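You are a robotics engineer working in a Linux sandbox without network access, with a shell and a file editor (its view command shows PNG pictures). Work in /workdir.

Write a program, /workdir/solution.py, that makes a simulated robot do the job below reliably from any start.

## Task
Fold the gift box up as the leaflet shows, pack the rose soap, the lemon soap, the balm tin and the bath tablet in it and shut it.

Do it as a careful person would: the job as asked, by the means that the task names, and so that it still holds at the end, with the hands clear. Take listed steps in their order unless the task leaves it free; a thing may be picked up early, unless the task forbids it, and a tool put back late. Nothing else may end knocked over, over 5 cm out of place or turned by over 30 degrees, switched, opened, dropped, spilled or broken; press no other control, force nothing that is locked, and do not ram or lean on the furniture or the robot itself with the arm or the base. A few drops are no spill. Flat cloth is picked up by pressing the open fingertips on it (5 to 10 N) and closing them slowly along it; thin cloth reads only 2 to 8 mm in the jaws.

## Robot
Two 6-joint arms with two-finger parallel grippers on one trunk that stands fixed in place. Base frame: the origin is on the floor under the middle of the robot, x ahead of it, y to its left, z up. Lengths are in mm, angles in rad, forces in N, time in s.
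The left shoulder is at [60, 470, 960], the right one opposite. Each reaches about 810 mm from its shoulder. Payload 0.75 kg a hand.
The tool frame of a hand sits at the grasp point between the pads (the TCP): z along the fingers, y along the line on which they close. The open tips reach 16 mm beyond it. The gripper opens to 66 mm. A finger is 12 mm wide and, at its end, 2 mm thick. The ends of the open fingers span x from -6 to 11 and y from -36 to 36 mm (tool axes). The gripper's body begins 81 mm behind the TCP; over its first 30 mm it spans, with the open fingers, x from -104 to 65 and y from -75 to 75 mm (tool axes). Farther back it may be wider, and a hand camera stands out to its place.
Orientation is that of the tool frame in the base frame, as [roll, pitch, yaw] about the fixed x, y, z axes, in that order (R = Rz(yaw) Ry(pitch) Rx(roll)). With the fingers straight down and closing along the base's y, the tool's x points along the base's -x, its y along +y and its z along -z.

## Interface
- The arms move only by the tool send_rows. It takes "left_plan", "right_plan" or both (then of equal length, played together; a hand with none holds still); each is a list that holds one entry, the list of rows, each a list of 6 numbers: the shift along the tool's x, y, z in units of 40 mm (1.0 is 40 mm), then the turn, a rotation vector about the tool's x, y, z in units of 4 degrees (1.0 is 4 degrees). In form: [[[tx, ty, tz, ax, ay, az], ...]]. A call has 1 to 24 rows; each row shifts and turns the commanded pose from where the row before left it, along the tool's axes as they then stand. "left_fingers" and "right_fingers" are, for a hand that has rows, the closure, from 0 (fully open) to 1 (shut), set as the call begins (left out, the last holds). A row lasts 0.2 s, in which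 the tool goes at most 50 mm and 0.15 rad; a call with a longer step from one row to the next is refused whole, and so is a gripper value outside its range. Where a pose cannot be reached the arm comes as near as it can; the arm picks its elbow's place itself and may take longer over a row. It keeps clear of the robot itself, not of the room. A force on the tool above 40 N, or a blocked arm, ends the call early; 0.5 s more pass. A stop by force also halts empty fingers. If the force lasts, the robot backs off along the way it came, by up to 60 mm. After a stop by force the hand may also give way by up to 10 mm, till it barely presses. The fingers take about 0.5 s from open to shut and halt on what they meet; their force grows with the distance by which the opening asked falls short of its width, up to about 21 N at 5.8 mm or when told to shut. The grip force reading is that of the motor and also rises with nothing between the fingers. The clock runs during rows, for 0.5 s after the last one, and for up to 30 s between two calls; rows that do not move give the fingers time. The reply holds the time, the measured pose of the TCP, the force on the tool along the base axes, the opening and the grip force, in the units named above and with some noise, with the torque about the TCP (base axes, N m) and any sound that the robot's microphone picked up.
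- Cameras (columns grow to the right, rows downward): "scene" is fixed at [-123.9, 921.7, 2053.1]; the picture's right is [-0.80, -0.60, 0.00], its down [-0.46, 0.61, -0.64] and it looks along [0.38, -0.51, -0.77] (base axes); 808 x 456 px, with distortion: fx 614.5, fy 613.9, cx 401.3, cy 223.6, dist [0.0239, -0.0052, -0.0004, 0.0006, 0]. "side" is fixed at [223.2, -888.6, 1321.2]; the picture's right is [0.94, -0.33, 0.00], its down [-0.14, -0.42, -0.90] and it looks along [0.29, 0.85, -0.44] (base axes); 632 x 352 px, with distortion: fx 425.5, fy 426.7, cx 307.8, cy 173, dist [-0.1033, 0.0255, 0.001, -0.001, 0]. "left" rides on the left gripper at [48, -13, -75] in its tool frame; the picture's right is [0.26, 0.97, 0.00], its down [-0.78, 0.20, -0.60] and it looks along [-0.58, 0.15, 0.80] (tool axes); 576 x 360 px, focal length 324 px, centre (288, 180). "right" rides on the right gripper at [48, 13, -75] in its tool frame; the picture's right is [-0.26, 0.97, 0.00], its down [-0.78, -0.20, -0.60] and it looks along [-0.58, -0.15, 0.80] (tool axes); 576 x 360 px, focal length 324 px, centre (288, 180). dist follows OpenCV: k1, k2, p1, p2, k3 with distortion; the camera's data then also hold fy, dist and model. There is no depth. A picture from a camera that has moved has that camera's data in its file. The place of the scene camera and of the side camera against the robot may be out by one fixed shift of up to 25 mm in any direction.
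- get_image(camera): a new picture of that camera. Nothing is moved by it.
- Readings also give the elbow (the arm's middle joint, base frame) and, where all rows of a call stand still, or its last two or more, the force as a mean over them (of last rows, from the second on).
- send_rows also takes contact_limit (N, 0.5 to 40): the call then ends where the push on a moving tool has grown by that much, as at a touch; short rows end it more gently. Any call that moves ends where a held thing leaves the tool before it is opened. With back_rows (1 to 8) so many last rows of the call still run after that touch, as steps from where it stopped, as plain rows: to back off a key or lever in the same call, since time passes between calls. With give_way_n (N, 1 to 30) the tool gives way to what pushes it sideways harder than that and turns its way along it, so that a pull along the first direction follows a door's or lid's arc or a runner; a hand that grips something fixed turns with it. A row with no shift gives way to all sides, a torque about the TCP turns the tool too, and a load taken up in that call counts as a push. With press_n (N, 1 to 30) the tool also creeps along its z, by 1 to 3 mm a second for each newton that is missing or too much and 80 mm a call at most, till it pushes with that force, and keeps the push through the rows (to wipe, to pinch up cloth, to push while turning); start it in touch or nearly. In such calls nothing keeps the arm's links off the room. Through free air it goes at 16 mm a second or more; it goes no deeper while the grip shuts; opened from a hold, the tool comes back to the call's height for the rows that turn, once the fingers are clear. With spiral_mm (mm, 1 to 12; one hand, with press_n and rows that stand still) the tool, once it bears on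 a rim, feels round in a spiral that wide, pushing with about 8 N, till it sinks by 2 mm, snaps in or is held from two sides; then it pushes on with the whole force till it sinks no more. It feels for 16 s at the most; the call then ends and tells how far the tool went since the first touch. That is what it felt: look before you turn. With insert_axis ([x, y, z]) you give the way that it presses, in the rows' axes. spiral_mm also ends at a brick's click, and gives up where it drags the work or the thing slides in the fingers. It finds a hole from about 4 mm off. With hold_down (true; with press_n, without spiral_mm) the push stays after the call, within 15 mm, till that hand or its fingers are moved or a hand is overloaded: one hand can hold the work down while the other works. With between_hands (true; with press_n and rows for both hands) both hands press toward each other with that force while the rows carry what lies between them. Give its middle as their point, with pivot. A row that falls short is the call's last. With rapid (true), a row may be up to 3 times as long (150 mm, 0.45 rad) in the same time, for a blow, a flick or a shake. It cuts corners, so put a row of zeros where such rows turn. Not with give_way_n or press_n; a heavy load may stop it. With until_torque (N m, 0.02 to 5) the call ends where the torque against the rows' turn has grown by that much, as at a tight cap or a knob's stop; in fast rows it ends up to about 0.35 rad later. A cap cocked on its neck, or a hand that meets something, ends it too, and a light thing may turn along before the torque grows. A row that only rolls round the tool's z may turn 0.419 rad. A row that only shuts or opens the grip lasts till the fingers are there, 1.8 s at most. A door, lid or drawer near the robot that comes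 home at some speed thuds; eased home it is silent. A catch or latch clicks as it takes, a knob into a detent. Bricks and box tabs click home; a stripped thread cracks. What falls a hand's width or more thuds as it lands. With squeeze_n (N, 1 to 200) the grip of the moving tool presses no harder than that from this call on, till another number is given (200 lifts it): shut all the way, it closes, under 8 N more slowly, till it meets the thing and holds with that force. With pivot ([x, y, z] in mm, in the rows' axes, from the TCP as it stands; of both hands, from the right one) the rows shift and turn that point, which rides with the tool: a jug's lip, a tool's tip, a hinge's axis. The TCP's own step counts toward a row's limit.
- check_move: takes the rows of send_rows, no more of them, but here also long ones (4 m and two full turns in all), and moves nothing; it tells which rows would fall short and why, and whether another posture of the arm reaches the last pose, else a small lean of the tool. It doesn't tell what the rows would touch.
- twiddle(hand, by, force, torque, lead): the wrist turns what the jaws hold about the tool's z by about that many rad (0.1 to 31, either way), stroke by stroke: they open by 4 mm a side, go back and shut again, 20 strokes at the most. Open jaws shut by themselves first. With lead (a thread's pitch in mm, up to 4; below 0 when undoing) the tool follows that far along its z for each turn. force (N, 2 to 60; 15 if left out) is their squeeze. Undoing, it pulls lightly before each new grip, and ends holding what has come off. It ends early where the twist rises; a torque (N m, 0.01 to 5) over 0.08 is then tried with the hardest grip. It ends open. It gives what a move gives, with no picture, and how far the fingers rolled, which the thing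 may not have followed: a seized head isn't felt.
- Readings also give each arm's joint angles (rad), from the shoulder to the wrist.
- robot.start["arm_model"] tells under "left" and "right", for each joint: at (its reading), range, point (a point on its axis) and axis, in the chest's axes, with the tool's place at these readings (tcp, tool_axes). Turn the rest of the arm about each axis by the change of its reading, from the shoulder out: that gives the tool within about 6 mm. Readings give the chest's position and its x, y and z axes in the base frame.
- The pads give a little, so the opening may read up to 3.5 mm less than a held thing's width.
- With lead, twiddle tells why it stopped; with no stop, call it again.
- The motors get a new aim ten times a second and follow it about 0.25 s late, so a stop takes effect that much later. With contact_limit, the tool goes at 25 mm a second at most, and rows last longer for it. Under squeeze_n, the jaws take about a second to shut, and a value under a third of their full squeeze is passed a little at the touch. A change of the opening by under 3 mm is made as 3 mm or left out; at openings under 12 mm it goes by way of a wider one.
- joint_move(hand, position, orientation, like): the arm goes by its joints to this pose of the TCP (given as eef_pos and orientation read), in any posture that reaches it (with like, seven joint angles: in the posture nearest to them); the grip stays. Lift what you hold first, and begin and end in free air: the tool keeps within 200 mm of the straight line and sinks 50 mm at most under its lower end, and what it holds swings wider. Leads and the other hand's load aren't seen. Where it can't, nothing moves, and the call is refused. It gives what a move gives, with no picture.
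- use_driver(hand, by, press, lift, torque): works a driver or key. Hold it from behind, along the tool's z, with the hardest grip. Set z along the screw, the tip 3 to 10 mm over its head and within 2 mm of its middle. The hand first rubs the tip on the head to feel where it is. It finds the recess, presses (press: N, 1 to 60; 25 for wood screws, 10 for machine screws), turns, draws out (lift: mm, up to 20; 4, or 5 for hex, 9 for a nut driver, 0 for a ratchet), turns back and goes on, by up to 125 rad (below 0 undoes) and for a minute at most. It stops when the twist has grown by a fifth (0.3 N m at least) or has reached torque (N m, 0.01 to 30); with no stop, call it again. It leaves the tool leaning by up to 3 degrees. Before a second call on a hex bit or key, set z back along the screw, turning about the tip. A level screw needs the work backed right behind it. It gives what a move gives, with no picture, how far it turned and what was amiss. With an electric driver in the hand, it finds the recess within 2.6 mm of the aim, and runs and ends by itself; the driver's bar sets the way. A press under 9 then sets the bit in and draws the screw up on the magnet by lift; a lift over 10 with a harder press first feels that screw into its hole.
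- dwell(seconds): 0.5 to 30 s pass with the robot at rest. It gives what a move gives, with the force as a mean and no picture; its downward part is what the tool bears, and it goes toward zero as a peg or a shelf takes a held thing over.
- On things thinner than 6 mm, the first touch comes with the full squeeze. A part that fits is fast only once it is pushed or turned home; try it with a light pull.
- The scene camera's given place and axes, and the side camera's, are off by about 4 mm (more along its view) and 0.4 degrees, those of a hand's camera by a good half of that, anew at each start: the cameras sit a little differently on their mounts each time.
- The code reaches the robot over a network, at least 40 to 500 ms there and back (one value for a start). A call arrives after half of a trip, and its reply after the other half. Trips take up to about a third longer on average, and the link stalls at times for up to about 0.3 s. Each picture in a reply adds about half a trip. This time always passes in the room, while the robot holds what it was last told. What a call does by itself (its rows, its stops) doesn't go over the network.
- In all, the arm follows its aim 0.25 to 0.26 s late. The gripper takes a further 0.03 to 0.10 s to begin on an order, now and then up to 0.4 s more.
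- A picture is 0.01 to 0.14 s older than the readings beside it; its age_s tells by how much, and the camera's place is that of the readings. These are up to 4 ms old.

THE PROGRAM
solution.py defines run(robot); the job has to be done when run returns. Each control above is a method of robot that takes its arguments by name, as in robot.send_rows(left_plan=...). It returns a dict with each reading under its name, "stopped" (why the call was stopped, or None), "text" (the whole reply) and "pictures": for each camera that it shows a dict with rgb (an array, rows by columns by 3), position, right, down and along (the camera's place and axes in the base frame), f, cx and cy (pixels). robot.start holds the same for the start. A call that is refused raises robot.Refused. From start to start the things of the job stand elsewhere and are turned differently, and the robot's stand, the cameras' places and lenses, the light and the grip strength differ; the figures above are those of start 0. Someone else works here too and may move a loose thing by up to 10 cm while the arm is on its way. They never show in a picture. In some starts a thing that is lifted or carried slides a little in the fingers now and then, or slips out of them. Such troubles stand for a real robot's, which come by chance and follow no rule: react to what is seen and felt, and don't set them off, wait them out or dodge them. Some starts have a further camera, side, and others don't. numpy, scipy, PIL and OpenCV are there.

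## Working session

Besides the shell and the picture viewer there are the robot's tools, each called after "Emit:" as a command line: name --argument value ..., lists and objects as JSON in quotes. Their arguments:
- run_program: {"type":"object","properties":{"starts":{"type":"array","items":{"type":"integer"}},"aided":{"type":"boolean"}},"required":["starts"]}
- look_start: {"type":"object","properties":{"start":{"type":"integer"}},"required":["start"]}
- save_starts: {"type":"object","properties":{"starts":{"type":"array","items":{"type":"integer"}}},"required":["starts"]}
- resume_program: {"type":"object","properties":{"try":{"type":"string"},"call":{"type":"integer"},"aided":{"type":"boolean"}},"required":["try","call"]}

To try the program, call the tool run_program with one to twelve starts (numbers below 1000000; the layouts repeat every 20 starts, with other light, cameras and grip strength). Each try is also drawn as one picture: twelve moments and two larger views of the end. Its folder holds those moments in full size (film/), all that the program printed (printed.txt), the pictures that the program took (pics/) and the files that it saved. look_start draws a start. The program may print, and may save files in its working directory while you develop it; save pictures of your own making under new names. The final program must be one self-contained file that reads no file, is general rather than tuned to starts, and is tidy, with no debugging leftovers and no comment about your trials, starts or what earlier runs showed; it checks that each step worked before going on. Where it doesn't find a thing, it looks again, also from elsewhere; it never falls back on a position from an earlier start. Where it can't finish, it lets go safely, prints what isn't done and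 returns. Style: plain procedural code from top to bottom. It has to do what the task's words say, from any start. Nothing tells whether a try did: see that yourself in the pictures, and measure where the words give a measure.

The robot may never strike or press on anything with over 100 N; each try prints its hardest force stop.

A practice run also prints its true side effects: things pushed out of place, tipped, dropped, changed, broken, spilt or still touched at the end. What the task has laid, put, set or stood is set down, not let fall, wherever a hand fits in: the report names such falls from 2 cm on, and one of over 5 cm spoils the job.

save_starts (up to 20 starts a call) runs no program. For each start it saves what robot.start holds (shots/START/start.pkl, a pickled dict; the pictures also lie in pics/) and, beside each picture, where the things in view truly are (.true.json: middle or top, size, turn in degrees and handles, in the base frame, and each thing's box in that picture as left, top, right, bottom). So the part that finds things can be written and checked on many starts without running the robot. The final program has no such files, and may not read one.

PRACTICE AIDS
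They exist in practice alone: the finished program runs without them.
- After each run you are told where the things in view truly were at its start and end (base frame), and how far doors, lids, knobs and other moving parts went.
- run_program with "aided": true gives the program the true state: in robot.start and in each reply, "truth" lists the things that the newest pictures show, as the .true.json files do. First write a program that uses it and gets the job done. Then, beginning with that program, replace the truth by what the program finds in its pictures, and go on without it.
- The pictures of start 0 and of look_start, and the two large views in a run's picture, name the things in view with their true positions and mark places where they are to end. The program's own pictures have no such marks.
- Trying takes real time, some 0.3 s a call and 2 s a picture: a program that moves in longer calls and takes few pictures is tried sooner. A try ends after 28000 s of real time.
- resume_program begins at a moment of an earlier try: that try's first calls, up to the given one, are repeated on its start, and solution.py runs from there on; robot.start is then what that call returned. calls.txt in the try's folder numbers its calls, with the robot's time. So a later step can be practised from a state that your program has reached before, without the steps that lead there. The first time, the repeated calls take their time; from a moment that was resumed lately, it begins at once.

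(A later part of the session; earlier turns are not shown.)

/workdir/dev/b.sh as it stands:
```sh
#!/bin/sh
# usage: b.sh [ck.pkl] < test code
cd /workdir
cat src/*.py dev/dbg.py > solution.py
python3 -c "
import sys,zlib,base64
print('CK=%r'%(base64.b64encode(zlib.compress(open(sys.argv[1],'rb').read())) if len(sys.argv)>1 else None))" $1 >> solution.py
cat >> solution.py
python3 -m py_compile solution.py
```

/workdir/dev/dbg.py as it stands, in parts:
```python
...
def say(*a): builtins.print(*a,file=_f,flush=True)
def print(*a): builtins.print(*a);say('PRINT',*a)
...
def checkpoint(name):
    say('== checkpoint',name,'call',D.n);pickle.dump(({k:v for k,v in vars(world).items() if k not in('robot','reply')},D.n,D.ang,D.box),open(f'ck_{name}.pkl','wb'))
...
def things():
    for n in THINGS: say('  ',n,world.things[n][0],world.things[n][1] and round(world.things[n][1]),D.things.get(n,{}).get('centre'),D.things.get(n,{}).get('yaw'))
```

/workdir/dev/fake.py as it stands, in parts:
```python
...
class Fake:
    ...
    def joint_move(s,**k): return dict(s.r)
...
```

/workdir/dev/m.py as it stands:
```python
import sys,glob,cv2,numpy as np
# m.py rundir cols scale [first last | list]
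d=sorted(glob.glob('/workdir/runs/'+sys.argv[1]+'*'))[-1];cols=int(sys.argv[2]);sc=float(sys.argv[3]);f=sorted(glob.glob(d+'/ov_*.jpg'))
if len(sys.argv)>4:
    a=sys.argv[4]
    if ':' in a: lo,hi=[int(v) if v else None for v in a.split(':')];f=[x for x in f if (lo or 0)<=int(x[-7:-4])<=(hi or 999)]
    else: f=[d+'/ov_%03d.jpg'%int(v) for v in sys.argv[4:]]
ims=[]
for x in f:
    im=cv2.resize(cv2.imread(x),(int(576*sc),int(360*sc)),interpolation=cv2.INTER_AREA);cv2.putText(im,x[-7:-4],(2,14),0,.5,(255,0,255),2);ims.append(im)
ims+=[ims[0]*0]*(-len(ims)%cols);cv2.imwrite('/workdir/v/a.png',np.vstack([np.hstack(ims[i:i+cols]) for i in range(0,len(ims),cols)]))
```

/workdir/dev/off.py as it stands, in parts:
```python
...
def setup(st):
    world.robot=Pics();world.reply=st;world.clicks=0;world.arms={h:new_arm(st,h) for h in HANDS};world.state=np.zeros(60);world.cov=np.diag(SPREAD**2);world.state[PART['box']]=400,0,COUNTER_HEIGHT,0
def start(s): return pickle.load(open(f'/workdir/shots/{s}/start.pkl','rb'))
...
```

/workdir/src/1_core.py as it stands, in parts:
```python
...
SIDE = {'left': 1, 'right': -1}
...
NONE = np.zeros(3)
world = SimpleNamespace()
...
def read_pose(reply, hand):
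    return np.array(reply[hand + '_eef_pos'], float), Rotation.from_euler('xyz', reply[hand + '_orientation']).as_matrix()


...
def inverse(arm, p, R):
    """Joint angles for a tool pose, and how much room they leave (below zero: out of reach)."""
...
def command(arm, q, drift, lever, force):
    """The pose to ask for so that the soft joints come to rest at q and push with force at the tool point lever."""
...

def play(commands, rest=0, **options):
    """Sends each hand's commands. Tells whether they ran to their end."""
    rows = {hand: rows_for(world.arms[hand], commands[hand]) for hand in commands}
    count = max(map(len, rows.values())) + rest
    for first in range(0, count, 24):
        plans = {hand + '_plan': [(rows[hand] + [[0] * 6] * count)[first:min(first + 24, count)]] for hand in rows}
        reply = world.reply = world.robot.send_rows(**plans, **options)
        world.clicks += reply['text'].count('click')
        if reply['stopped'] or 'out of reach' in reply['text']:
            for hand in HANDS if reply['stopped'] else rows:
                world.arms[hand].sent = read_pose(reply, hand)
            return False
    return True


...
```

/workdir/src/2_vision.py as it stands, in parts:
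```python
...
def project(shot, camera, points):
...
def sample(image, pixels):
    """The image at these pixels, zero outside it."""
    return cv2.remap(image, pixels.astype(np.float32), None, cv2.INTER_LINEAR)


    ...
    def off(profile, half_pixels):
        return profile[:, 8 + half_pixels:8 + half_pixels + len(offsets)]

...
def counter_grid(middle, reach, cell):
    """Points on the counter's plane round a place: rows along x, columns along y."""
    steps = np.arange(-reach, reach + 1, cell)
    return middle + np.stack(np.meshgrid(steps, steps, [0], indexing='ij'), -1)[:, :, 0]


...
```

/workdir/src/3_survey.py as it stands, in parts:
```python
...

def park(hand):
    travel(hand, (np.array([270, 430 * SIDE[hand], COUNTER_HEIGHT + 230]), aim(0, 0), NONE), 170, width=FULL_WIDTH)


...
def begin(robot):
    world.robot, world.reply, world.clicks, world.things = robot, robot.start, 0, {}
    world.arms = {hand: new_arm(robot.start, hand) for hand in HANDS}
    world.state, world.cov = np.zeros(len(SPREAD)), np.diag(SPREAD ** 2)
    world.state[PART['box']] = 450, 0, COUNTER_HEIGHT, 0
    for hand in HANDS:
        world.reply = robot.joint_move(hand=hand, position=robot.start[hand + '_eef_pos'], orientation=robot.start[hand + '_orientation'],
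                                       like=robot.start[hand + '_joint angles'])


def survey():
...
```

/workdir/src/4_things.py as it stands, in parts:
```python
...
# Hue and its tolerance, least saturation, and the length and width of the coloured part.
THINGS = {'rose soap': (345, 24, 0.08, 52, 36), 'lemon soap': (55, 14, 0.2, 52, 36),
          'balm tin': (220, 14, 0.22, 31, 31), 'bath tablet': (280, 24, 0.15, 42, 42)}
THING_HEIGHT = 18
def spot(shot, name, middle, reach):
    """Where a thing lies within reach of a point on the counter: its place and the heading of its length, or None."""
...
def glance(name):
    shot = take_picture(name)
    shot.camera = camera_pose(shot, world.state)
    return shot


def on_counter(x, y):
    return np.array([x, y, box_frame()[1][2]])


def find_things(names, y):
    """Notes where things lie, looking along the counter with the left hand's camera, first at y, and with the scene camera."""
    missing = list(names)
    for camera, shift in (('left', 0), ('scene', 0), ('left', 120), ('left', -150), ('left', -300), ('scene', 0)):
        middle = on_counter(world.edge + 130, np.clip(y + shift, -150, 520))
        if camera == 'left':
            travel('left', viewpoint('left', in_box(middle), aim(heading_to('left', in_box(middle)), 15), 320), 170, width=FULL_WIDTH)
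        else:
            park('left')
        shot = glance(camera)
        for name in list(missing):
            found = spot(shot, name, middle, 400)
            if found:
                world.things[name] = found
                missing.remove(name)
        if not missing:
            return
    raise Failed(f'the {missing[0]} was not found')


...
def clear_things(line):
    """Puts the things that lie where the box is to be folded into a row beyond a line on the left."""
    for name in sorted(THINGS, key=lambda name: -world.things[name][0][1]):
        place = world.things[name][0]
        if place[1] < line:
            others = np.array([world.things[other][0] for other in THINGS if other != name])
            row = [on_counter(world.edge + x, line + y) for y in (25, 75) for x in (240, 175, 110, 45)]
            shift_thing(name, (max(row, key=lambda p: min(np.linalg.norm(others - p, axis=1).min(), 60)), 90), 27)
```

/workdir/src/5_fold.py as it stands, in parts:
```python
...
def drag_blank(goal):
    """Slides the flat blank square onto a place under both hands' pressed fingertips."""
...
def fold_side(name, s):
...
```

Emit:
run_program --starts '[5,19]' --aided true

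```text
start 5: the program ran to its end; ended at 73 s after 41 calls; force stops 0; side effects: none; picture: runs/078_start5/film.png
truly, at the start (base frame, mm): gift box middle [410.0, -100.0, 839.0], turned 180.0 degrees; rose soap middle [441.0, 216.0, 847.0], turned -105.0 degrees; gift box inside top [410.0, -102.0, 841.0], turned 180.0 degrees; lemon soap middle [341.0, 139.0, 847.0], turned -80.0 degrees; balm tin middle [426.0, 142.0, 847.0], turned -7.0 degrees; bath tablet middle [355.0, 224.0, 847.0], turned -4.0 degrees; gift box right front ear middle [312.0, 5.0, 839.0], turned to -0.0 degrees (shut 90.0, open 0.0); gift box right side middle [312.0, -100.0, 839.0], turned to 0.0 degrees (shut 90.0, open 0.0); gift box front wall middle [410.0, 3.0, 839.0], turned to -0.0 degrees (shut 90.0, open 0.0); gift box wall top middle [410.0, 28.0, 839.0], turned to 0.0 degrees (shut 90.0, open 0.0); gift box inner wall middle [410.0, 52.0, 839.0], turned to 0.0 degrees (shut 90.0, open 0.0); gift box right back ear middle [312.0, -203.0, 839.0], turned to 0.0 degrees (shut 90.0, open 0.0); UV steriliser start button middle [543.0, 300.0, 868.0], slid to -0.0 (shut 0.0, open 2.0); gift box back wall middle [410.0, -204.0, 839.0], turned to -0.0 degrees (shut 90.0, open 0.0); gift box left front ear middle [508.0, 5.0, 839.0], turned to -0.0 degrees (shut 90.0, open 0.0); gift box left side middle [508.0, -100.0, 839.0], turned to 0.0 degrees (shut 90.0, open 0.0)
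truly, at the end (base frame, mm): gift box middle [410.0, -100.0, 839.0], turned 180.0 degrees; rose soap middle [441.0, 216.0, 847.0], turned -105.0 degrees; gift box inside top [410.0, -102.0, 841.0], turned 180.0 degrees; lemon soap middle [341.0, 139.0, 847.0], turned -80.0 degrees; balm tin middle [426.0, 142.0, 847.0], turned -7.0 degrees; bath tablet middle [355.0, 224.0, 847.0], turned -4.0 degrees; gift box right lid wing middle [322.0, -304.0, 839.0], turned to 0.0 degrees (shut 90.0, open 0.0); gift box lid flap middle [410.0, -395.0, 839.0], turned to 0.0 degrees (shut 90.0, open 0.0); gift box lid middle [410.0, -302.0, 839.0], turned to 0.0 degrees (shut 90.0, open 0.0); gift box right back ear middle [312.0, -203.0, 839.0], turned to 0.0 degrees (shut 90.0, open 0.0); wax pot's bail middle [575.0, -430.0, 899.0], turned to -0.0 degrees (shut 0.0, open 180.0); gift box left lid wing middle [498.0, -304.0, 839.0], turned to 0.0 degrees (shut 90.0, open 0.0); gift box back wall middle [410.0, -204.0, 839.0], turned to -0.0 degrees (shut 90.0, open 0.0); UV steriliser start button middle [543.0, 300.0, 868.0], slid to -0.0 (shut 0.0, open 2.0); UV steriliser lid middle [599.0, 370.0, 905.0], turned to -0.0 degrees (shut 0.0, open 105.0); UV steriliser middle [600.0, 370.0, 868.0], turned -90.0 degrees
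truly, parts that move: gift box right front ear turns from 90 (shut) to 0 (open) degrees: -0 at the start, -0 to -0 on the way, -0 at the end; gift box right side turns from 90 (shut) to 0 (open) degrees: 0 at the start, 0 to 0 on the way, 0 at the end; gift box front wall turns from 90 (shut) to 0 (open) degrees: -0 at the start, -0 to -0 on the way, -0 at the end; gift box wall top turns from 90 (shut) to 0 (open) degrees: 0 at the start, 0 to 0 on the way, 0 at the end; gift box inner wall turns from 90 (shut) to 0 (open) degrees: 0 at the start, 0 to 0 on the way, 0 at the end; gift box right back ear turns from 90 (shut) to 0 (open) degrees: 0 at the start, 0 to 0 on the way, 0 at the end; UV steriliser start button slides from 0 (shut) to 2 (open) mm: -0 at the start, -0 to -0 on the way, -0 at the end; gift box back wall turns from 90 (shut) to 0 (open) degrees: -0 at the start, -0 to -0 on the way, -0 at the end

start 19: the program ran to its end; ended at 323 s after 153 calls; force stops 0; side effects: guest box is still touched; guest box right side is still touched; picture: runs/078_start19/film.png
truly, at the start (base frame, mm): gift box middle [434.0, -258.0, 839.0], turned 164.0 degrees; rose soap middle [497.0, 76.0, 847.0], turned -85.0 degrees; gift box inside top [434.0, -259.0, 841.0], turned 164.0 degrees; lemon soap middle [409.0, -16.0, 847.0], turned -78.0 degrees; balm tin middle [485.0, -11.0, 847.0], turned -6.0 degrees; bath tablet middle [422.0, 79.0, 847.0], turned 20.0 degrees; gift box right side middle [340.0, -231.0, 839.0], turned to 0.0 degrees (shut 90.0, open 0.0); gift box right front ear middle [369.0, -130.0, 839.0], turned to -0.0 degrees (shut 90.0, open 0.0); gift box right back ear middle [312.0, -330.0, 839.0],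 turned to 0.0 degrees (shut 90.0, open 0.0); gift box front wall middle [462.0, -158.0, 839.0], turned to -0.0 degrees (shut 90.0, open 0.0); gift box wall top middle [469.0, -134.0, 839.0], turned to 0.0 degrees (shut 90.0, open 0.0); gift box inner wall middle [476.0, -111.0, 839.0], turned to 0.0 degrees (shut 90.0, open 0.0); gift box back wall middle [406.0, -357.0, 839.0], turned to -0.0 degrees (shut 90.0, open 0.0); gift box right lid wing middle [294.0, -430.0, 839.0], turned to 0.0 degrees (shut 90.0, open 0.0); gift box left side middle [529.0, -285.0, 839.0], turned to 0.0 degrees (shut 90.0, open 0.0); gift box left front ear middle [557.0, -183.0, 839.0], turned to -0.0 degrees (shut 90.0, open 0.0)
truly, at the end (base frame, mm): gift box middle [487.0, -73.0, 839.0], turned -164.0 degrees; rose soap middle [484.0, 295.0, 847.0], turned -89.0 degrees; gift box inside top [487.0, -75.0, 841.0], turned -164.0 degrees; lemon soap middle [354.0, 293.0, 847.0], turned -90.0 degrees; balm tin middle [419.0, 298.0, 847.0], turned -26.0 degrees; bath tablet middle [549.0, 294.0, 847.0], turned 136.0 degrees; gift box right side middle [392.0, -100.0, 839.0], turned to 0.0 degrees (shut 90.0, open 0.0); gift box right front ear middle [364.0, 2.0, 840.0], turned to 0.2 degrees (shut 90.0, open 0.0); gift box front wall middle [459.0, 26.0, 840.0], turned to 0.2 degrees (shut 90.0, open 0.0); gift box right back ear middle [420.0, -199.0, 840.0], turned to 0.2 degrees (shut 90.0, open 0.0); gift box back wall middle [515.0, -173.0, 840.0], turned to 0.0 degrees (shut 90.0, open 0.0); gift box wall top middle [453.0, 50.0, 840.0], turned to -0.1 degrees (shut 90.0, open 0.0); gift box inner wall middle [446.0, 74.0, 840.0], turned to 0.1 degrees (shut 90.0, open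 0.0); gift box left side middle [582.0, -47.0, 840.0], turned to 0.1 degrees (shut 90.0, open 0.0); gift box left front ear middle [553.0, 54.0, 840.0], turned to 0.1 degrees (shut 90.0, open 0.0); gift box right lid wing middle [457.0, -294.0, 840.0], turned to 0.0 degrees (shut 90.0, open 0.0)
truly, parts that move: gift box right side turns from 90 (shut) to 0 (open) degrees: 0 at the start, 0 to 11 on the way, 0 at the end; gift box right front ear turns from 90 (shut) to 0 (open) degrees: -0 at the start, -0 to 0.2 on the way, 0.2 at the end; gift box right back ear turns from 90 (shut) to 0 (open) degrees: 0 at the start, 0 to 0.2 on the way, 0.2 at the end; gift box front wall turns from 90 (shut) to 0 (open) degrees: -0 at the start, -0 to 0.3 on the way, 0.2 at the end; gift box wall top turns from 90 (shut) to 0 (open) degrees: 0 at the start, -0.1 to 0 on the way, -0.1 at the end; gift box inner wall turns from 90 (shut) to 0 (open) degrees: 0 at the start, 0 to 0.1 on the way, 0.1 at the end; gift box back wall turns from 90 (shut) to 0 (open) degrees: -0 at the start, -0 to 0.1 on the way, 0 at the end; gift box right lid wing turns from 90 (shut) to 0 (open) degrees: 0 at the start, 0 to 0 on the way, 0 at the end
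```

```bash
cd /workdir && for s in 5 19; do echo "--- $s"; sed -n '/^edge/,$p' runs/078_start$s/out.txt | cut -c1-170 | head -70; done
```

```text
--- 5
--- 19
edge 302.9080720405597
   rose soap [490.4  70.9 836.6] 98 [497.0, 76.0, 847.0] -85.0
   lemon soap [404.8 -19.2 836.6] 104 [409.0, -16.0, 847.0] -78.0
   balm tin [482.9 -16.5 836.6] None [485.0, -11.0, 847.0] -6.0
   bath tablet [418.9  74.5 836.6] None [422.0, 79.0, 847.0] 20.0
== checkpoint survey call 32
== checkpoint clear call 79
80 l[7 145 30] e[3 -2 18] o52 !!stopped in row 7 (left hand): the held thing left the tool; the commanded pose is now the measured one
81 l[7 145 10] e[-1 1 -1] o52
83 r[10 -197 6] e[-1 -1 1] o50
84 r[29 -19 6] e[-8 9 0] o50 box(444,-178 y-14 t0)
85 l[13 160 77] e[4 -1 13] o49
86 r[5 -188 76] e[3 1 6] o50
88 LOOK right n2 hits233 0.81 m0.00 [ 438.9 -181.   836.6  -13.7] d[ -4.  -91.6  -0.  -13.7] 
89 l[7 145 30] e[3 -2 16] o49
90 l[7 145 10] e[-3 2 0] o49
91 r[9 -195 26] e[3 1 7] o50
92 r[9 -195 6] e[-1 -2 1] o50
93 r[37 -97 6] e[-7 11 0] o50 box(439,-103 y-11 t0)
94 l[6 152 80] e[4 0 14] o49 box(439,-105 y-11 t0)
95 r[6 -184 76] e[3 0 6] o50
97 LOOK right n1 hits259 0.72 m0.00 [ 433.8 -106.4  836.5  -10.8] d[ -9.1 -17.   -0.  -10.8] 
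98 l[7 145 30] e[4 -1 14] o49
99 l[7 145 10] e[-4 3 0] o49
101 r[8 -194 6] e[0 -3 0] o50
102 r[50 -170 6] e[6 -3 0] o50 box(427,-84 y-9 t0)
103 l[3 151 80] e[2 -2 14] o49
104 r[14 -198 76] e[3 -1 6] o50
106 LOOK right n1 hits248 0.74 m0.00 [422.  -86.  836.4  -8.8] d[-20.9   3.4  -0.1  -8.8] 
== checkpoint drag call 106
107 l[15 15 30] e[5 -1 13] o49
108 l[15 15 10] e[2 3 -1] o48
110 LOOK right n4 hits184 0.75 m0.00 [420.8 -86.6 836.3  -9.2] d[-1.2 -0.6 -0.1 -0.4] 
112 r[-117 -20 4] e[-1 -3 -1] o51
113 r[-120 -20 4] e[2 -3 -1] o52
114 r[-116 -20 12] e[20 -10 -2] o52 box(444,-82 y-2 t0) near=11
115 r[-80 -28 45] e[5 1 4] o50 box(448,-82 y-1 t0) near=-0
117 LOOK right n8 hits184 0.79 m0.00 [441.2 -84.9 836.3  -0.8] d[20.4  1.7 -0.1  8.4] 
119 r[-117 -20 4] e[0 -2 0] o51
120 r[-119 -20 4] e[11 -6 1] o52 box(454,-80 y3 t0)
121 r[-114 -20 12] e[58 -24 14] o50 box(459,-78 y5 t0)
122 r[-41 -43 62] e[5 2 6] o50
124 LOOK right n4 hits194 0.80 m0.00 [451.6 -81.2 836.2   5.2] d[10.5  3.6 -0.1  6. ] 
126 r[-118 -20 4] e[1 -3 1] o51
127 r[-119 -20 4] e[15 -10 2] o52 box(468,-76 y10 t0)
128 r[-114 -20 12] e[55 -29 16] o50
129 r[-44 -48 65] e[7 1 7] o50
131 LOOK right n4 hits182 0.78 m0.00 [461.  -79.1 836.1   9.8] d[ 9.4  2.2 -0.1  4.6] near=5/1
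133 r[-118 -20 4] e[1 -3 1] o51
134 r[-119 -20 4] e[16 -12 2] o52 box(479,-75 y13 t0)
135 r[-114 -20 12] e[53 -32 18] o50
136 r[-46 -52 67] e[7 0 8] o50
138 LOOK right n4 hits196 0.81 m0.00 [471.8 -77.  836.   13.4] d[10.7  2.  -0.1  3.6] 
139 r[-128 -20 29] e[3 1 6] o50
140 r[-117 -20 4] e[0 -4 1] o51
141 r[-119 -20 4] e[11 -8 2] o52 box(486,-73 y15 t0)
142 r[-114 -20 12] e[6 -8 1] o54 near=11
143 r[-111 -20 21] e[48 -36 16] o50 near=0
144 r[-49 -56 74] e[5 -1 8] o50
146 LOOK right n4 hits209 0.87 m0.00 [478.2 -74.8 835.9  15. ] d[ 6.4  2.3 -0.1  1.6] 
148 r[-118 -20 4] e[0 -4 1] o51
149 r[-119 -20 4] e[3 -5 1] o54
150 r[-115 -20 12] e[2 -5 0] o54 box(488,-73 y16 t0) near=9
151 r[-112 -20 21] e[48 -39 15] o50 near=0
152 r[-50 -59 73] e[5 -1 8] o50
Traceback (most recent call last):
  File "solution.py", line 1132, in run
    test(robot)
    ~~~~^^^^^^^
  File "solution.py", line 1144, in test
```

```bash
cd /workdir && tail -12 runs/078_start5/out.txt | cut -c1-150; grep -c 'held thing' runs/*/out.txt | grep -v ':0' | tr '\n' ' '; echo; sed -n 76,82p runs/078_start19/calls.txt | cut -c1-250; for f in $(grep -l 'held thing' runs/0[4-7]*/out.txt | tail -5); do echo $f; grep -B2 -A1 -m1 'held thing' $f | cut -c1-140; done
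```

```text
    ~~~~^^^^^^^
  File "solution.py", line 1140, in test
    begin(robot);survey();say('edge',world.edge);things();checkpoint('survey')
                 ~~~~~~^^
  File "solution.py", line 686, in survey
    find_things(THINGS, box_frame()[1][1] + 280)
    ~~~~~~~~~~~^^^^^^^^^^^^^^^^^^^^^^^^^^^^^^^^^
  File "solution.py", line 767, in find_things
    raise Failed(f'the {missing[0]} was not found')
<run_path>.Failed: the rose soap was not found

41 peek
runs/018_start5/out.txt:1 runs/020_start5/out.txt:1 runs/023_start5/out.txt:2 runs/050_start5/out.txt:2 runs/067_start5/out.txt:1 runs/068_start5/out.txt:1 runs/069_start5/out.txt:2 runs/078_start19/out.txt:1 
76 159.2 s send_rows
77 163.3 s send_rows
78 164.8 s send_rows
79 166.1 s send_rows
80 171.0 s send_rows
81 172.9 s send_rows
82 175.8 s send_rows
runs/050_start5/out.txt
l [ 0 49 24] e[ -5   3 -17] F[-3  5  2] o36  | 380,-85 y2 fw=88 wt=97 rfe=90 
l [ 0 54 18] e[ -5   1 -12] F[ 4 -9  2] o30  | 380,-85 y2 iw=51 
!! stopped in row 2 (left hand): the held thing left the tool; the commanded pose is now the measured one []
l [ 0 60 13] e[-4  1 -8] F[-2  2 -1] o23  | 380,-86 y2 iw=61 
runs/067_start5/out.txt
r [-108 -157  134] e[ 2 -1 -3] F[ 0 -1 -1] o66  | 379,-85 y2 l=21 
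r [ -94 -167  125] e[ 0  0 -1] F[-6  0  0] o51  | 379,-85 y2 rlw=58 lf=-1 l=25 
!! stopped in row 4 (right hand): the held thing left the tool; the commanded pose is now the measured one []
r [ -80 -170  123] e[3 4 2] F[-1  1  1] o43  | 381,-85 y4 rlw=70 lf=3 l=33 
runs/068_start5/out.txt
r [ 108 -160  131] e[-2  3 -4] F[ 0  0 -2] o66  | 383,-76 y10 l=21 
r [  94 -170  122] e[-1  6 -2] F[9 2 0] o51  | 383,-76 y10 llw=59 lf=-4 
!! stopped in row 3 (right hand): the held thing left the tool; the commanded pose is now the measured one []
r [  80 -172  120] e[-4  6  1] F[ 8  2 -1] o45  | 379,-78 y6 
runs/069_start5/out.txt
r [  72 -182  113] e[-3  3 -4] F[10  1 -1] o66 l [0 0 3] e[-3  2 -3] F[-9  2 26] o50  | 383,-76 y10 llw=108 l=20 
r [  61 -185  109] e[-3  3 -4] F[9 1 0] o66 l [0 0 3] e[-3  1 -3] F[-8  1 24] o50  | 383,-77 y9 llw=126 
!! stopped in row 3 (right hand): the held thing left the tool; the commanded pose is now the measured one []
r [  56 -188  107] e[-6  5 -3] F[ 3  3 -2] o36 l [0 0 3] e[-3  2 -2] F[  2 -12  15] o50  | 383,-76 y9 
runs/078_start19/out.txt
== checkpoint survey call 32
== checkpoint clear call 79
80 l[7 145 30] e[3 -2 18] o52 !!stopped in row 7 (left hand): the held thing left the tool; the commanded pose is now the measured one
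81 l[7 145 10] e[-1 1 -1] o52
```

```bash
cd /workdir && python3 dev/m.py 078_start5 2 1 2>/dev/null; cd runs/078_start5/pics; ls *.png | tail -8 | tr '\n' ' '; python3 -c "
import cv2,glob,numpy as np
f=sorted(glob.glob('*left.png'))[-4:]
cv2.imwrite('/workdir/v/a.png',np.vstack([np.hstack([cv2.imread(x) for x in f[i:i+2]]) for i in (0,2)]))"
```

```text
036_scene.png 038_left.png 040_scene.png 042_left.png 044_left.png 047_left.png 049_scene.png 050_scene.png 
```

View /workdir/v/a.png

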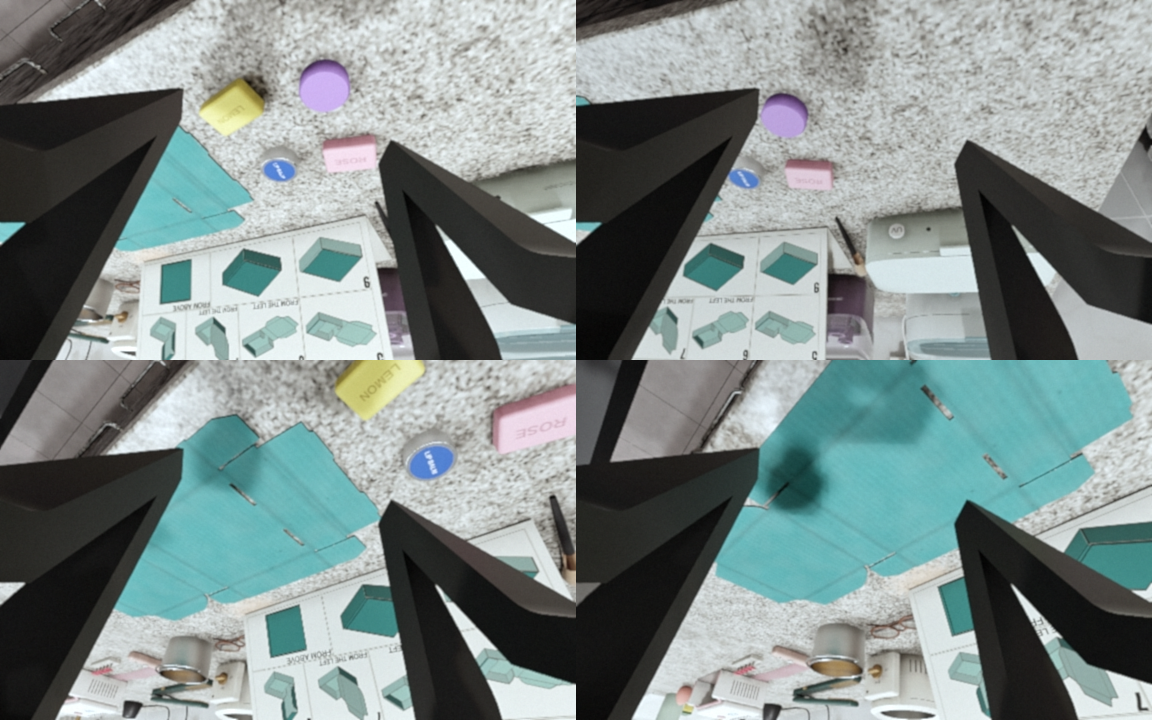

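```bash
cd /workdir && cat dev/load.py; cat > /tmp/t.py <<'E'
import sys;sys.path.insert(0,'/workdir/dev');from off import *;import off
arms,shots=pickle.load(open('/workdir/runs/078_start5/shots.pkl','rb'))
setup(start(5));world.arms=arms;world.edge=253
_r=cv2.minAreaRect
class C:
    def __getattr__(s,k): return getattr(cv2,k)
    def minAreaRect(s,p):
        r=_r(p)
        if min(r[1])>15: print('     ',np.array(r[0]),np.array(r[1]),round(r[2]))
        return r
off.cv2=C()
for n,name,pic,state,cov,*_ in shots[-6:-3]:
    world.robot.pic=pic;world.state=state;s=glance(name);print(n,name)
    for t in THINGS: print('  ',t,spot(s,t,on_counter(380,180),400))
E
python3 /tmp/t.py
```

```text
import sys;sys.path.insert(0,'/workdir/dev');from off import *
def shots_of(d):
    """(n,name,shot,state,cov,angles,fresh) of a debug run, with the state of the next picture as the fitted one"""
    arms,S=pickle.load(open(d+'/shots.pkl','rb'));world.arms=arms;world.robot=Pics();o=[]
    for n,name,pic,x,P,ang,fresh,F in S:
        world.robot.pic=pic;o.append((n,name,take_picture(name),x,P,ang,fresh,F))
    return o
def old_cal(s):
    st=start(s%20);L=pickle.load(open(f'/workdir/runs/075_start{s}/log.pkl','rb'));st=dict(L[0][1],pictures={h:dict(json.load(open(glob.glob(f'/workdir/runs/075_start{s}/pics/*{h}.json')[0]))) for h in HANDS})
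    for h in HANDS:
        x=[x for x in L if x[0]=='pic' and x[1]==h][0];st['pictures'][h]=x[2];st.update({k:v for k,v in x[3].items() if k.startswith(h)})
    setup(st);b=L[0][2];world.state[42:46]=*b['centre'][:2],838,b['yaw']%360-180;world.cov[42:46,42:46]=np.eye(4)*.2;shots=[]
    for h in HANDS:
        for k,x in enumerate([x for x in L if x[0]=='pic' and x[1]==h]):
            world.robot.pic=x[2];sh=look(h,reach=60 if k==0 else 25 if k<3 else 8)
            if sh: shots.append(sh)
    for sh in shots: sh.camera=camera_pose(sh,world.state)
    return shots,world.state.copy()
30 left
      [438. 215.] [50. 24.] 90
   rose soap None
      [338.1 138.4] [33.9 48.7] 9
   lemon soap (array([338.1, 138.4, 837.7]), 99.46232223510742)
      [426. 139.] [34. 32.] 90
   balm tin (array([426. , 139. , 837.7]), None)
      [353. 221.] [38. 38.] 90
   bath tablet (array([353. , 221. , 837.7]), None)
32 scene
   rose soap None
      [338. 127.] [34. 32.] 90
   lemon soap None
      [423. 141.] [38. 30.] 90
   balm tin (array([423. , 141. , 837.7]), None)
   bath tablet None
34 left
      [438.6 218.1] [45.1 31.9] 74
   rose soap None
   lemon soap None
      [427. 139.] [34. 34.] 90
   balm tin None
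      [354. 221.] [38. 36.] 90
   bath tablet None
```

```bash
cd /workdir && cat > /tmp/t2.py <<'E'
import sys;sys.path.insert(0,'/workdir/dev');from off import *;import off
arms,shots=pickle.load(open('/workdir/runs/078_start5/shots.pkl','rb'))
setup(start(5));world.arms=arms;world.edge=253
ims=[]
for n,name,pic,state,cov,*_ in shots[-6:-3]:
    world.robot.pic=pic;world.state=state;shot=glance(name)
    grey = shot.rgb[(shot.card < 0) & (np.ptp(shot.rgb, axis=2) < 0.18 * shot.light)]
    balance = np.median(grey / grey.mean(1, keepdims=True), 0)
    hsv = cv2.cvtColor(cv2.GaussianBlur(shot.rgb, (0, 0), 0.8) / np.float32(255 * balance), cv2.COLOR_RGB2HSV)
    g=counter_grid(on_counter(390,180),90,.5);px=project(shot,shot.camera,g+18*Z)
    h=sample(hsv,px);ims.append(np.vstack([sample(shot.rgb,px)[...,::-1],np.repeat((h[...,1:2]*600).clip(0,255),3,2)]))
    print(n,balance,[ (h[i,250]*[1,100,100]).astype(int).tolist() for i in range(235,320,10)])
cv2.imwrite('/workdir/v/a.png',np.hstack(ims))
E
python3 /tmp/t2.py
```

```text
30 [1. 1. 1.] [[343, 24, 74], [326, 12, 94], [320, 10, 97], [320, 10, 97], [324, 11, 94], [324, 12, 95], [321, 11, 97], [322, 10, 96], [336, 5, 84]]
32 [1. 1. 1.] [[37, 6, 11], [29, 7, 20], [29, 8, 20], [29, 7, 20], [27, 7, 19], [30, 7, 19], [27, 7, 19], [26, 7, 20], [22, 6, 20]]
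34 [1. 1. 1.] [[343, 26, 64], [331, 14, 82], [320, 10, 88], [320, 10, 88], [323, 11, 86], [324, 11, 85], [323, 11, 86], [322, 10, 87], [329, 7, 78]][ WARN:0@0.347] global loadsave.cpp:1063 imwrite_ Unsupported depth image for selected encoder is fallbacked to CV_8U.
```

View /workdir/v/a.png

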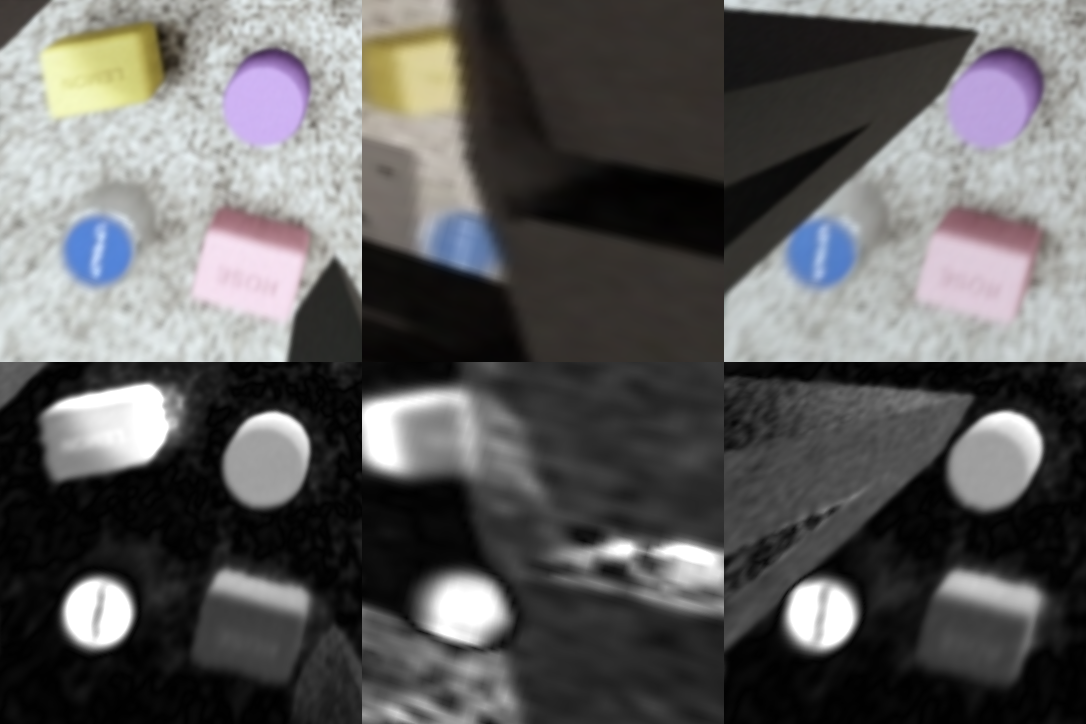

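```bash
cd /workdir && python3 - <<'E'
s=open('src/4_things.py').read()
s=s.replace("'rose soap': (345, 24, 0.08,","'rose soap': (334, 30, 0.06,").replace("'bath tablet': (280, 24,","'bath tablet': (276, 23,")
s=s.replace("            park('left')\n","            park('left', 700)\n")
s=s.replace("90), 27)\n","90), 27)\n    park('left')\n")
open('src/4_things.py','w').write(s)
s=open('src/3_survey.py').read()
s=s.replace("def park(hand):","def park(hand, y=430):").replace("[270, 430 * SIDE","[270, y * SIDE")
s=s.replace('''        world.reply = robot.joint_move(hand=hand, position=robot.start[hand + '_eef_pos'], orientation=robot.start[hand + '_orientation'],
                                       like=robot.start[hand + '_joint angles'])
''','''        take_over(hand)
''')
open('src/3_survey.py','w').write(s)
s=open('src/1_core.py').read()
s=s.replace('''def play(commands''','''def take_over(hand):
    """Holds the hand where it is, so that the pose from which the next rows start is known exactly."""
    arm = world.arms[hand]
    p, R = arm.sent = command(arm, inverse(arm, *read_pose(world.reply, hand))[0], np.zeros(6), NONE, NONE)
    try:
        world.robot.joint_move(hand=hand, position=p.tolist(), orientation=Rotation.from_matrix(R).as_euler('xyz').tolist(),
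                               like=world.reply[hand + '_joint angles'])
    except world.robot.Refused:
        pass


def play(commands''').replace('''                world.arms[hand].sent = read_pose(reply, hand)
''','''                take_over(hand)
''')
open('src/1_core.py','w').write(s)
E
sh dev/b.sh <<'E'
def test(robot):
    D.say=0
    begin(robot);survey();say('edge',world.edge);things();checkpoint('survey')
    clear_things(265);checkpoint('clear');D.say=1
    x=world.edge+140
    drag_blank((x,max(-110,-110+0.9*(x-420))));checkpoint('drag')
    fold_side('near',-1);checkpoint('near')
E
```

```text
(no output)
```

Emit:
run_program --starts '[5,19]' --aided true

```text
start 5: the program ran to its end; ended at 189 s after 91 calls; force stops 0; side effects: none; picture: runs/079_start5/film.png
truly, at the start (base frame, mm): gift box middle [410.0, -100.0, 839.0], turned 180.0 degrees; rose soap middle [441.0, 216.0, 847.0], turned -105.0 degrees; gift box inside top [410.0, -102.0, 841.0], turned 180.0 degrees; lemon soap middle [341.0, 139.0, 847.0], turned -80.0 degrees; balm tin middle [426.0, 142.0, 847.0], turned -7.0 degrees; bath tablet middle [355.0, 224.0, 847.0], turned -4.0 degrees; gift box right front ear middle [312.0, 5.0, 839.0], turned to -0.0 degrees (shut 90.0, open 0.0); gift box right side middle [312.0, -100.0, 839.0], turned to 0.0 degrees (shut 90.0, open 0.0); gift box front wall middle [410.0, 3.0, 839.0], turned to -0.0 degrees (shut 90.0, open 0.0); gift box wall top middle [410.0, 28.0, 839.0], turned to 0.0 degrees (shut 90.0, open 0.0); gift box inner wall middle [410.0, 52.0, 839.0], turned to 0.0 degrees (shut 90.0, open 0.0); gift box right back ear middle [312.0, -203.0, 839.0], turned to 0.0 degrees (shut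 90.0, open 0.0); UV steriliser start button middle [543.0, 300.0, 868.0], slid to -0.0 (shut 0.0, open 2.0); gift box back wall middle [410.0, -204.0, 839.0], turned to -0.0 degrees (shut 90.0, open 0.0); gift box left front ear middle [508.0, 5.0, 839.0], turned to -0.0 degrees (shut 90.0, open 0.0); gift box left side middle [508.0, -100.0, 839.0], turned to 0.0 degrees (shut 90.0, open 0.0)
truly, at the end (base frame, mm): gift box middle [411.0, -99.0, 840.0], turned -179.0 degrees; rose soap middle [428.0, 296.0, 847.0], turned -90.0 degrees; gift box inside top [411.0, -101.0, 841.0], turned -179.0 degrees; lemon soap middle [299.0, 291.0, 847.0], turned -89.0 degrees; balm tin middle [363.0, 294.0, 847.0], turned -6.0 degrees; bath tablet middle [494.0, 298.0, 847.0], turned -4.0 degrees; gift box right back ear middle [322.0, -200.0, 860.0], turned to -32.8 degrees (shut 90.0, open 0.0); gift box right side middle [332.0, -101.0, 861.0], turned to 84.6 degrees (shut 90.0, open 0.0); gift box front wall middle [408.0, 4.0, 840.0], turned to 0.0 degrees (shut 90.0, open 0.0); gift box left side middle [509.0, -97.0, 840.0], turned to 0.0 degrees (shut 90.0, open 0.0); gift box wall top middle [408.0, 29.0, 840.0], turned to -0.0 degrees (shut 90.0, open 0.0); gift box right lid wing middle [327.0, -305.0, 840.0], turned to 0.0 degrees (shut 90.0, open 0.0); gift box right front ear middle [314.0, -1.0, 859.0], turned to -35.8 degrees (shut 90.0, open 0.0); gift box left front ear middle [506.0, 8.0, 840.0], turned to 0.0 degrees (shut 90.0, open 0.0); gift box back wall middle [413.0, -202.0, 840.0], turned to 0.0 degrees (shut 90.0, open 0.0); gift box inner wall middle [407.0, 53.0, 840.0], turned to -0.0 degrees (shut 90.0, open 0.0)
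truly, parts that move: gift box right front ear turns from 90 (shut) to 0 (open) degrees: -0 at the start, -73.4 to -0 on the way, -35.8 at the end; gift box right side turns from 90 (shut) to 0 (open) degrees: 0 at the start, 0 to 159.3 on the way, 84.6 at the end; gift box front wall turns from 90 (shut) to 0 (open) degrees: -0 at the start, -0 to -0 on the way, 0 at the end; gift box wall top turns from 90 (shut) to 0 (open) degrees: 0 at the start, 0 to 0 on the way, -0 at the end; gift box inner wall turns from 90 (shut) to 0 (open) degrees: 0 at the start, 0 to 0 on the way, -0 at the end; gift box right back ear turns from 90 (shut) to 0 (open) degrees: 0 at the start, -66.4 to 0 on the way, -32.8 at the end; UV steriliser start button slides from 0 (shut) to 2 (open) mm: -0 at the start, -0 to -0 on the way, -0 at the end; gift box back wall turns from 90 (shut) to 0 (open) degrees: -0 at the start, -0 to -0 on the way, 0 at the end

start 19: the program ran to its end; ended at 245 s after 109 calls; force stops 0; side effects: none; picture: runs/079_start19/film.png
truly, at the start (base frame, mm): gift box middle [434.0, -258.0, 839.0], turned 164.0 degrees; rose soap middle [497.0, 76.0, 847.0], turned -85.0 degrees; gift box inside top [434.0, -259.0, 841.0], turned 164.0 degrees; lemon soap middle [409.0, -16.0, 847.0], turned -78.0 degrees; balm tin middle [485.0, -11.0, 847.0], turned -6.0 degrees; bath tablet middle [422.0, 79.0, 847.0], turned 20.0 degrees; gift box right side middle [340.0, -231.0, 839.0], turned to 0.0 degrees (shut 90.0, open 0.0); gift box right front ear middle [369.0, -130.0, 839.0], turned to -0.0 degrees (shut 90.0, open 0.0); gift box right back ear middle [312.0, -330.0, 839.0], turned to 0.0 degrees (shut 90.0, open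 0.0); gift box front wall middle [462.0, -158.0, 839.0], turned to -0.0 degrees (shut 90.0, open 0.0); gift box wall top middle [469.0, -134.0, 839.0], turned to 0.0 degrees (shut 90.0, open 0.0); gift box inner wall middle [476.0, -111.0, 839.0], turned to 0.0 degrees (shut 90.0, open 0.0); gift box back wall middle [406.0, -357.0, 839.0], turned to -0.0 degrees (shut 90.0, open 0.0); gift box right lid wing middle [294.0, -430.0, 839.0], turned to 0.0 degrees (shut 90.0, open 0.0); gift box left side middle [529.0, -285.0, 839.0], turned to 0.0 degrees (shut 90.0, open 0.0); gift box left front ear middle [557.0, -183.0, 839.0], turned to -0.0 degrees (shut 90.0, open 0.0)
truly, at the end (base frame, mm): gift box middle [461.0, -83.0, 840.0], turned -176.0 degrees; rose soap middle [479.0, 297.0, 847.0], turned -90.0 degrees; gift box inside top [461.0, -85.0, 841.0], turned -176.0 degrees; lemon soap middle [349.0, 291.0, 847.0], turned -90.0 degrees; balm tin middle [413.0, 295.0, 847.0], turned -27.0 degrees; bath tablet middle [545.0, 296.0, 847.0], turned 21.0 degrees; gift box right back ear middle [375.0, -188.0, 859.0], turned to -30.8 degrees (shut 90.0, open 0.0); gift box right side middle [381.0, -88.0, 861.0], turned to 81.1 degrees (shut 90.0, open 0.0); gift box front wall middle [454.0, 20.0, 840.0], turned to 0.1 degrees (shut 90.0, open 0.0); gift box wall top middle [452.0, 45.0, 840.0], turned to -0.1 degrees (shut 90.0, open 0.0); gift box left side middle [559.0, -76.0, 840.0], turned to 0.0 degrees (shut 90.0, open 0.0); gift box right front ear middle [360.0, 12.0, 858.0], turned to -32.5 degrees (shut 90.0, open 0.0); gift box right lid wing middle [386.0, -292.0, 840.0], turned to 0.1 degrees (shut 90.0, open 0.0); gift box inner wall middle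 [451.0, 70.0, 840.0], turned to 0.1 degrees (shut 90.0, open 0.0); gift box left front ear middle [552.0, 29.0, 840.0], turned to 0.1 degrees (shut 90.0, open 0.0); gift box back wall middle [467.0, -186.0, 840.0], turned to 0.0 degrees (shut 90.0, open 0.0)
truly, parts that move: gift box right side turns from 90 (shut) to 0 (open) degrees: 0 at the start, 0 to 151.4 on the way, 81.1 at the end; gift box right front ear turns from 90 (shut) to 0 (open) degrees: -0 at the start, -42.6 to -0 on the way, -32.5 at the end; gift box right back ear turns from 90 (shut) to 0 (open) degrees: 0 at the start, -42.5 to 0 on the way, -30.8 at the end; gift box front wall turns from 90 (shut) to 0 (open) degrees: -0 at the start, -0 to 0.3 on the way, 0.1 at the end; gift box wall top turns from 90 (shut) to 0 (open) degrees: 0 at the start, -0.1 to 0 on the way, -0.1 at the end; gift box inner wall turns from 90 (shut) to 0 (open) degrees: 0 at the start, -0.1 to 0.1 on the way, 0.1 at the end; gift box back wall turns from 90 (shut) to 0 (open) degrees: -0 at the start, -0 to -0 on the way, 0 at the end; gift box right lid wing turns from 90 (shut) to 0 (open) degrees: 0 at the start, 0 to 0.1 on the way, 0.1 at the end
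```

```bash
cd /workdir && for s in 5 19; do echo "--- $s"; sed -n '/checkpoint clear/,$p' runs/079_start$s/out.txt | cut -c1-170 | head -60; done
```

```text
--- 5
== checkpoint clear call 61
== checkpoint drag call 61
63 l[15 15 10] e[0 1 -1] o50
65 LOOK right n4 hits228 0.88 m0.00 [ 406.4 -101.9  836.8    0. ] d[ 0.9  0.9 -0.2  0.1] 
67 r[-117 -20 4] e[-7 0 1] o51
68 r[-119 -20 4] e[-1 0 1] o53
69 r[-119 -20 12] e[1 -1 -2] o53 near=9
70 r[-117 -20 21] e[0 -1 -3] o53 near=18
71 r[-112 -20 29] e[-3 -1 -5] o52 near=26
72 r[-105 -20 36] e[24 -15 -2] o50 near=8
73 r[-67 -33 69] e[2 0 1] o50
75 LOOK right n4 hits230 0.86 m0.00 [ 406.1 -101.7  836.8    0.8] d[-0.3  0.2 -0.   0.7] 
77 r[-118 -20 4] e[-8 0 1] o51
78 r[-120 -20 4] e[1 -1 1] o53
79 r[-118 -20 12] e[1 -1 2] o53 near=21
80 r[-115 -20 21] e[8 -1 8] o53 near=45
81 r[-110 -20 29] e[26 -12 5] o50 near=78
82 r[-70 -30 69] e[2 0 1] o50 near=42
84 LOOK right n4 hits194 0.89 m0.00 [ 406.6 -101.3  836.8    1. ] d[0.5 0.4 0.  0.2] 
87 r[-48 -62 15] e[0 1 2] o50 nbe=-24 near=146 nfe=-24 nbe=-66 near=159 nfe=-73
88 r[-101 -62 75] e[2 0 1] o50 nbe=-33 near=85 nfe=-36
90 LOOK right n4 hits119 0.74 m0.01 [ 407.8 -100.9  836.8    1.6] d[ 1.2  0.4 -0.   0.6] nbe=1/-33 nfe=-0/-36
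91 l[12 16 80] e[-2 -1 2] o50
== checkpoint near call 91
--- 19
== checkpoint clear call 61
63 l[7 145 10] e[-1 0 -1] o50
65 r[10 -197 6] e[0 0 0] o50
66 r[29 -19 6] e[-10 13 0] o50 box(455,-123 y-6 t0)
67 l[16 160 77] e[1 0 2] o50
68 r[4 -182 76] e[-1 1 -1] o50
70 LOOK right n2 hits245 0.68 m0.00 [ 449.4 -124.7  836.7   -5.6] d[  6.4 -35.3   0.   -5.6] 
72 l[6 144 10] e[-1 0 -1] o50
74 r[9 -195 6] e[1 -2 0] o50
75 r[19 -159 6] e[-7 16 0] o49 box(449,-83 y-2 t0)
76 l[8 154 79] e[2 1 2] o50
77 r[4 -180 76] e[0 1 0] o50
79 LOOK right n1 hits235 0.67 m0.00 [443.8 -84.8 836.6  -1.5] d[ 0.8  4.6 -0.1 -1.5] 
== checkpoint drag call 79
81 l[15 15 10] e[1 2 -1] o50
83 LOOK right n4 hits207 0.89 m0.00 [443.4 -85.2 836.4  -1.8] d[-0.3 -0.4 -0.2 -0.2] 
85 r[-118 -20 4] e[-1 -1 0] o50
86 r[-119 -20 4] e[1 -1 0] o52
87 r[-117 -20 12] e[2 -2 -4] o53 box(451,-83 y-1 t0) near=7
88 r[-114 -20 21] e[1 -3 -5] o52 near=16
89 r[-110 -20 29] e[38 -22 1] o50 near=1
90 r[-57 -41 64] e[1 0 0] o50
92 LOOK right n4 hits205 0.86 m0.00 [445.1 -85.2 836.2  -0.4] d[ 1.7 -0.  -0.1  1.3] 
94 r[-117 -20 4] e[-3 0 0] o50
95 r[-120 -20 4] e[2 -1 0] o52
96 r[-116 -20 12] e[10 -8 -2] o53 box(460,-83 y3 t0) near=10
97 r[-114 -20 21] e[9 -8 -5] o52 near=18
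98 r[-109 -20 29] e[7 -8 -8] o52 near=26
99 r[-102 -20 36] e[3 -8 -8] o51 near=37
100 r[-127 -20 25] e[0 0 0] o50 near=15
102 LOOK right n4 hits178 0.76 m0.00 [453.8 -85.4 836.2   3.3] d[ 8.7 -0.2 -0.   3.8] 
105 r[-48 -62 15] e[-1 0 4] o51 near=109 nbe=-42 near=151 nfe=-43
106 r[-101 -62 75] e[0 0 -1] o50 nbe=-31 near=81 nfe=-32
108 LOOK right n4 hits84 0.69 m0.01 [455.  -84.8 836.2   4.1] d[ 1.3  0.6 -0.   0.7] nbe=0/-31 nfe=-1/-32
109 l[3 19 79] e[0 0 1] o50
== checkpoint near call 109
```

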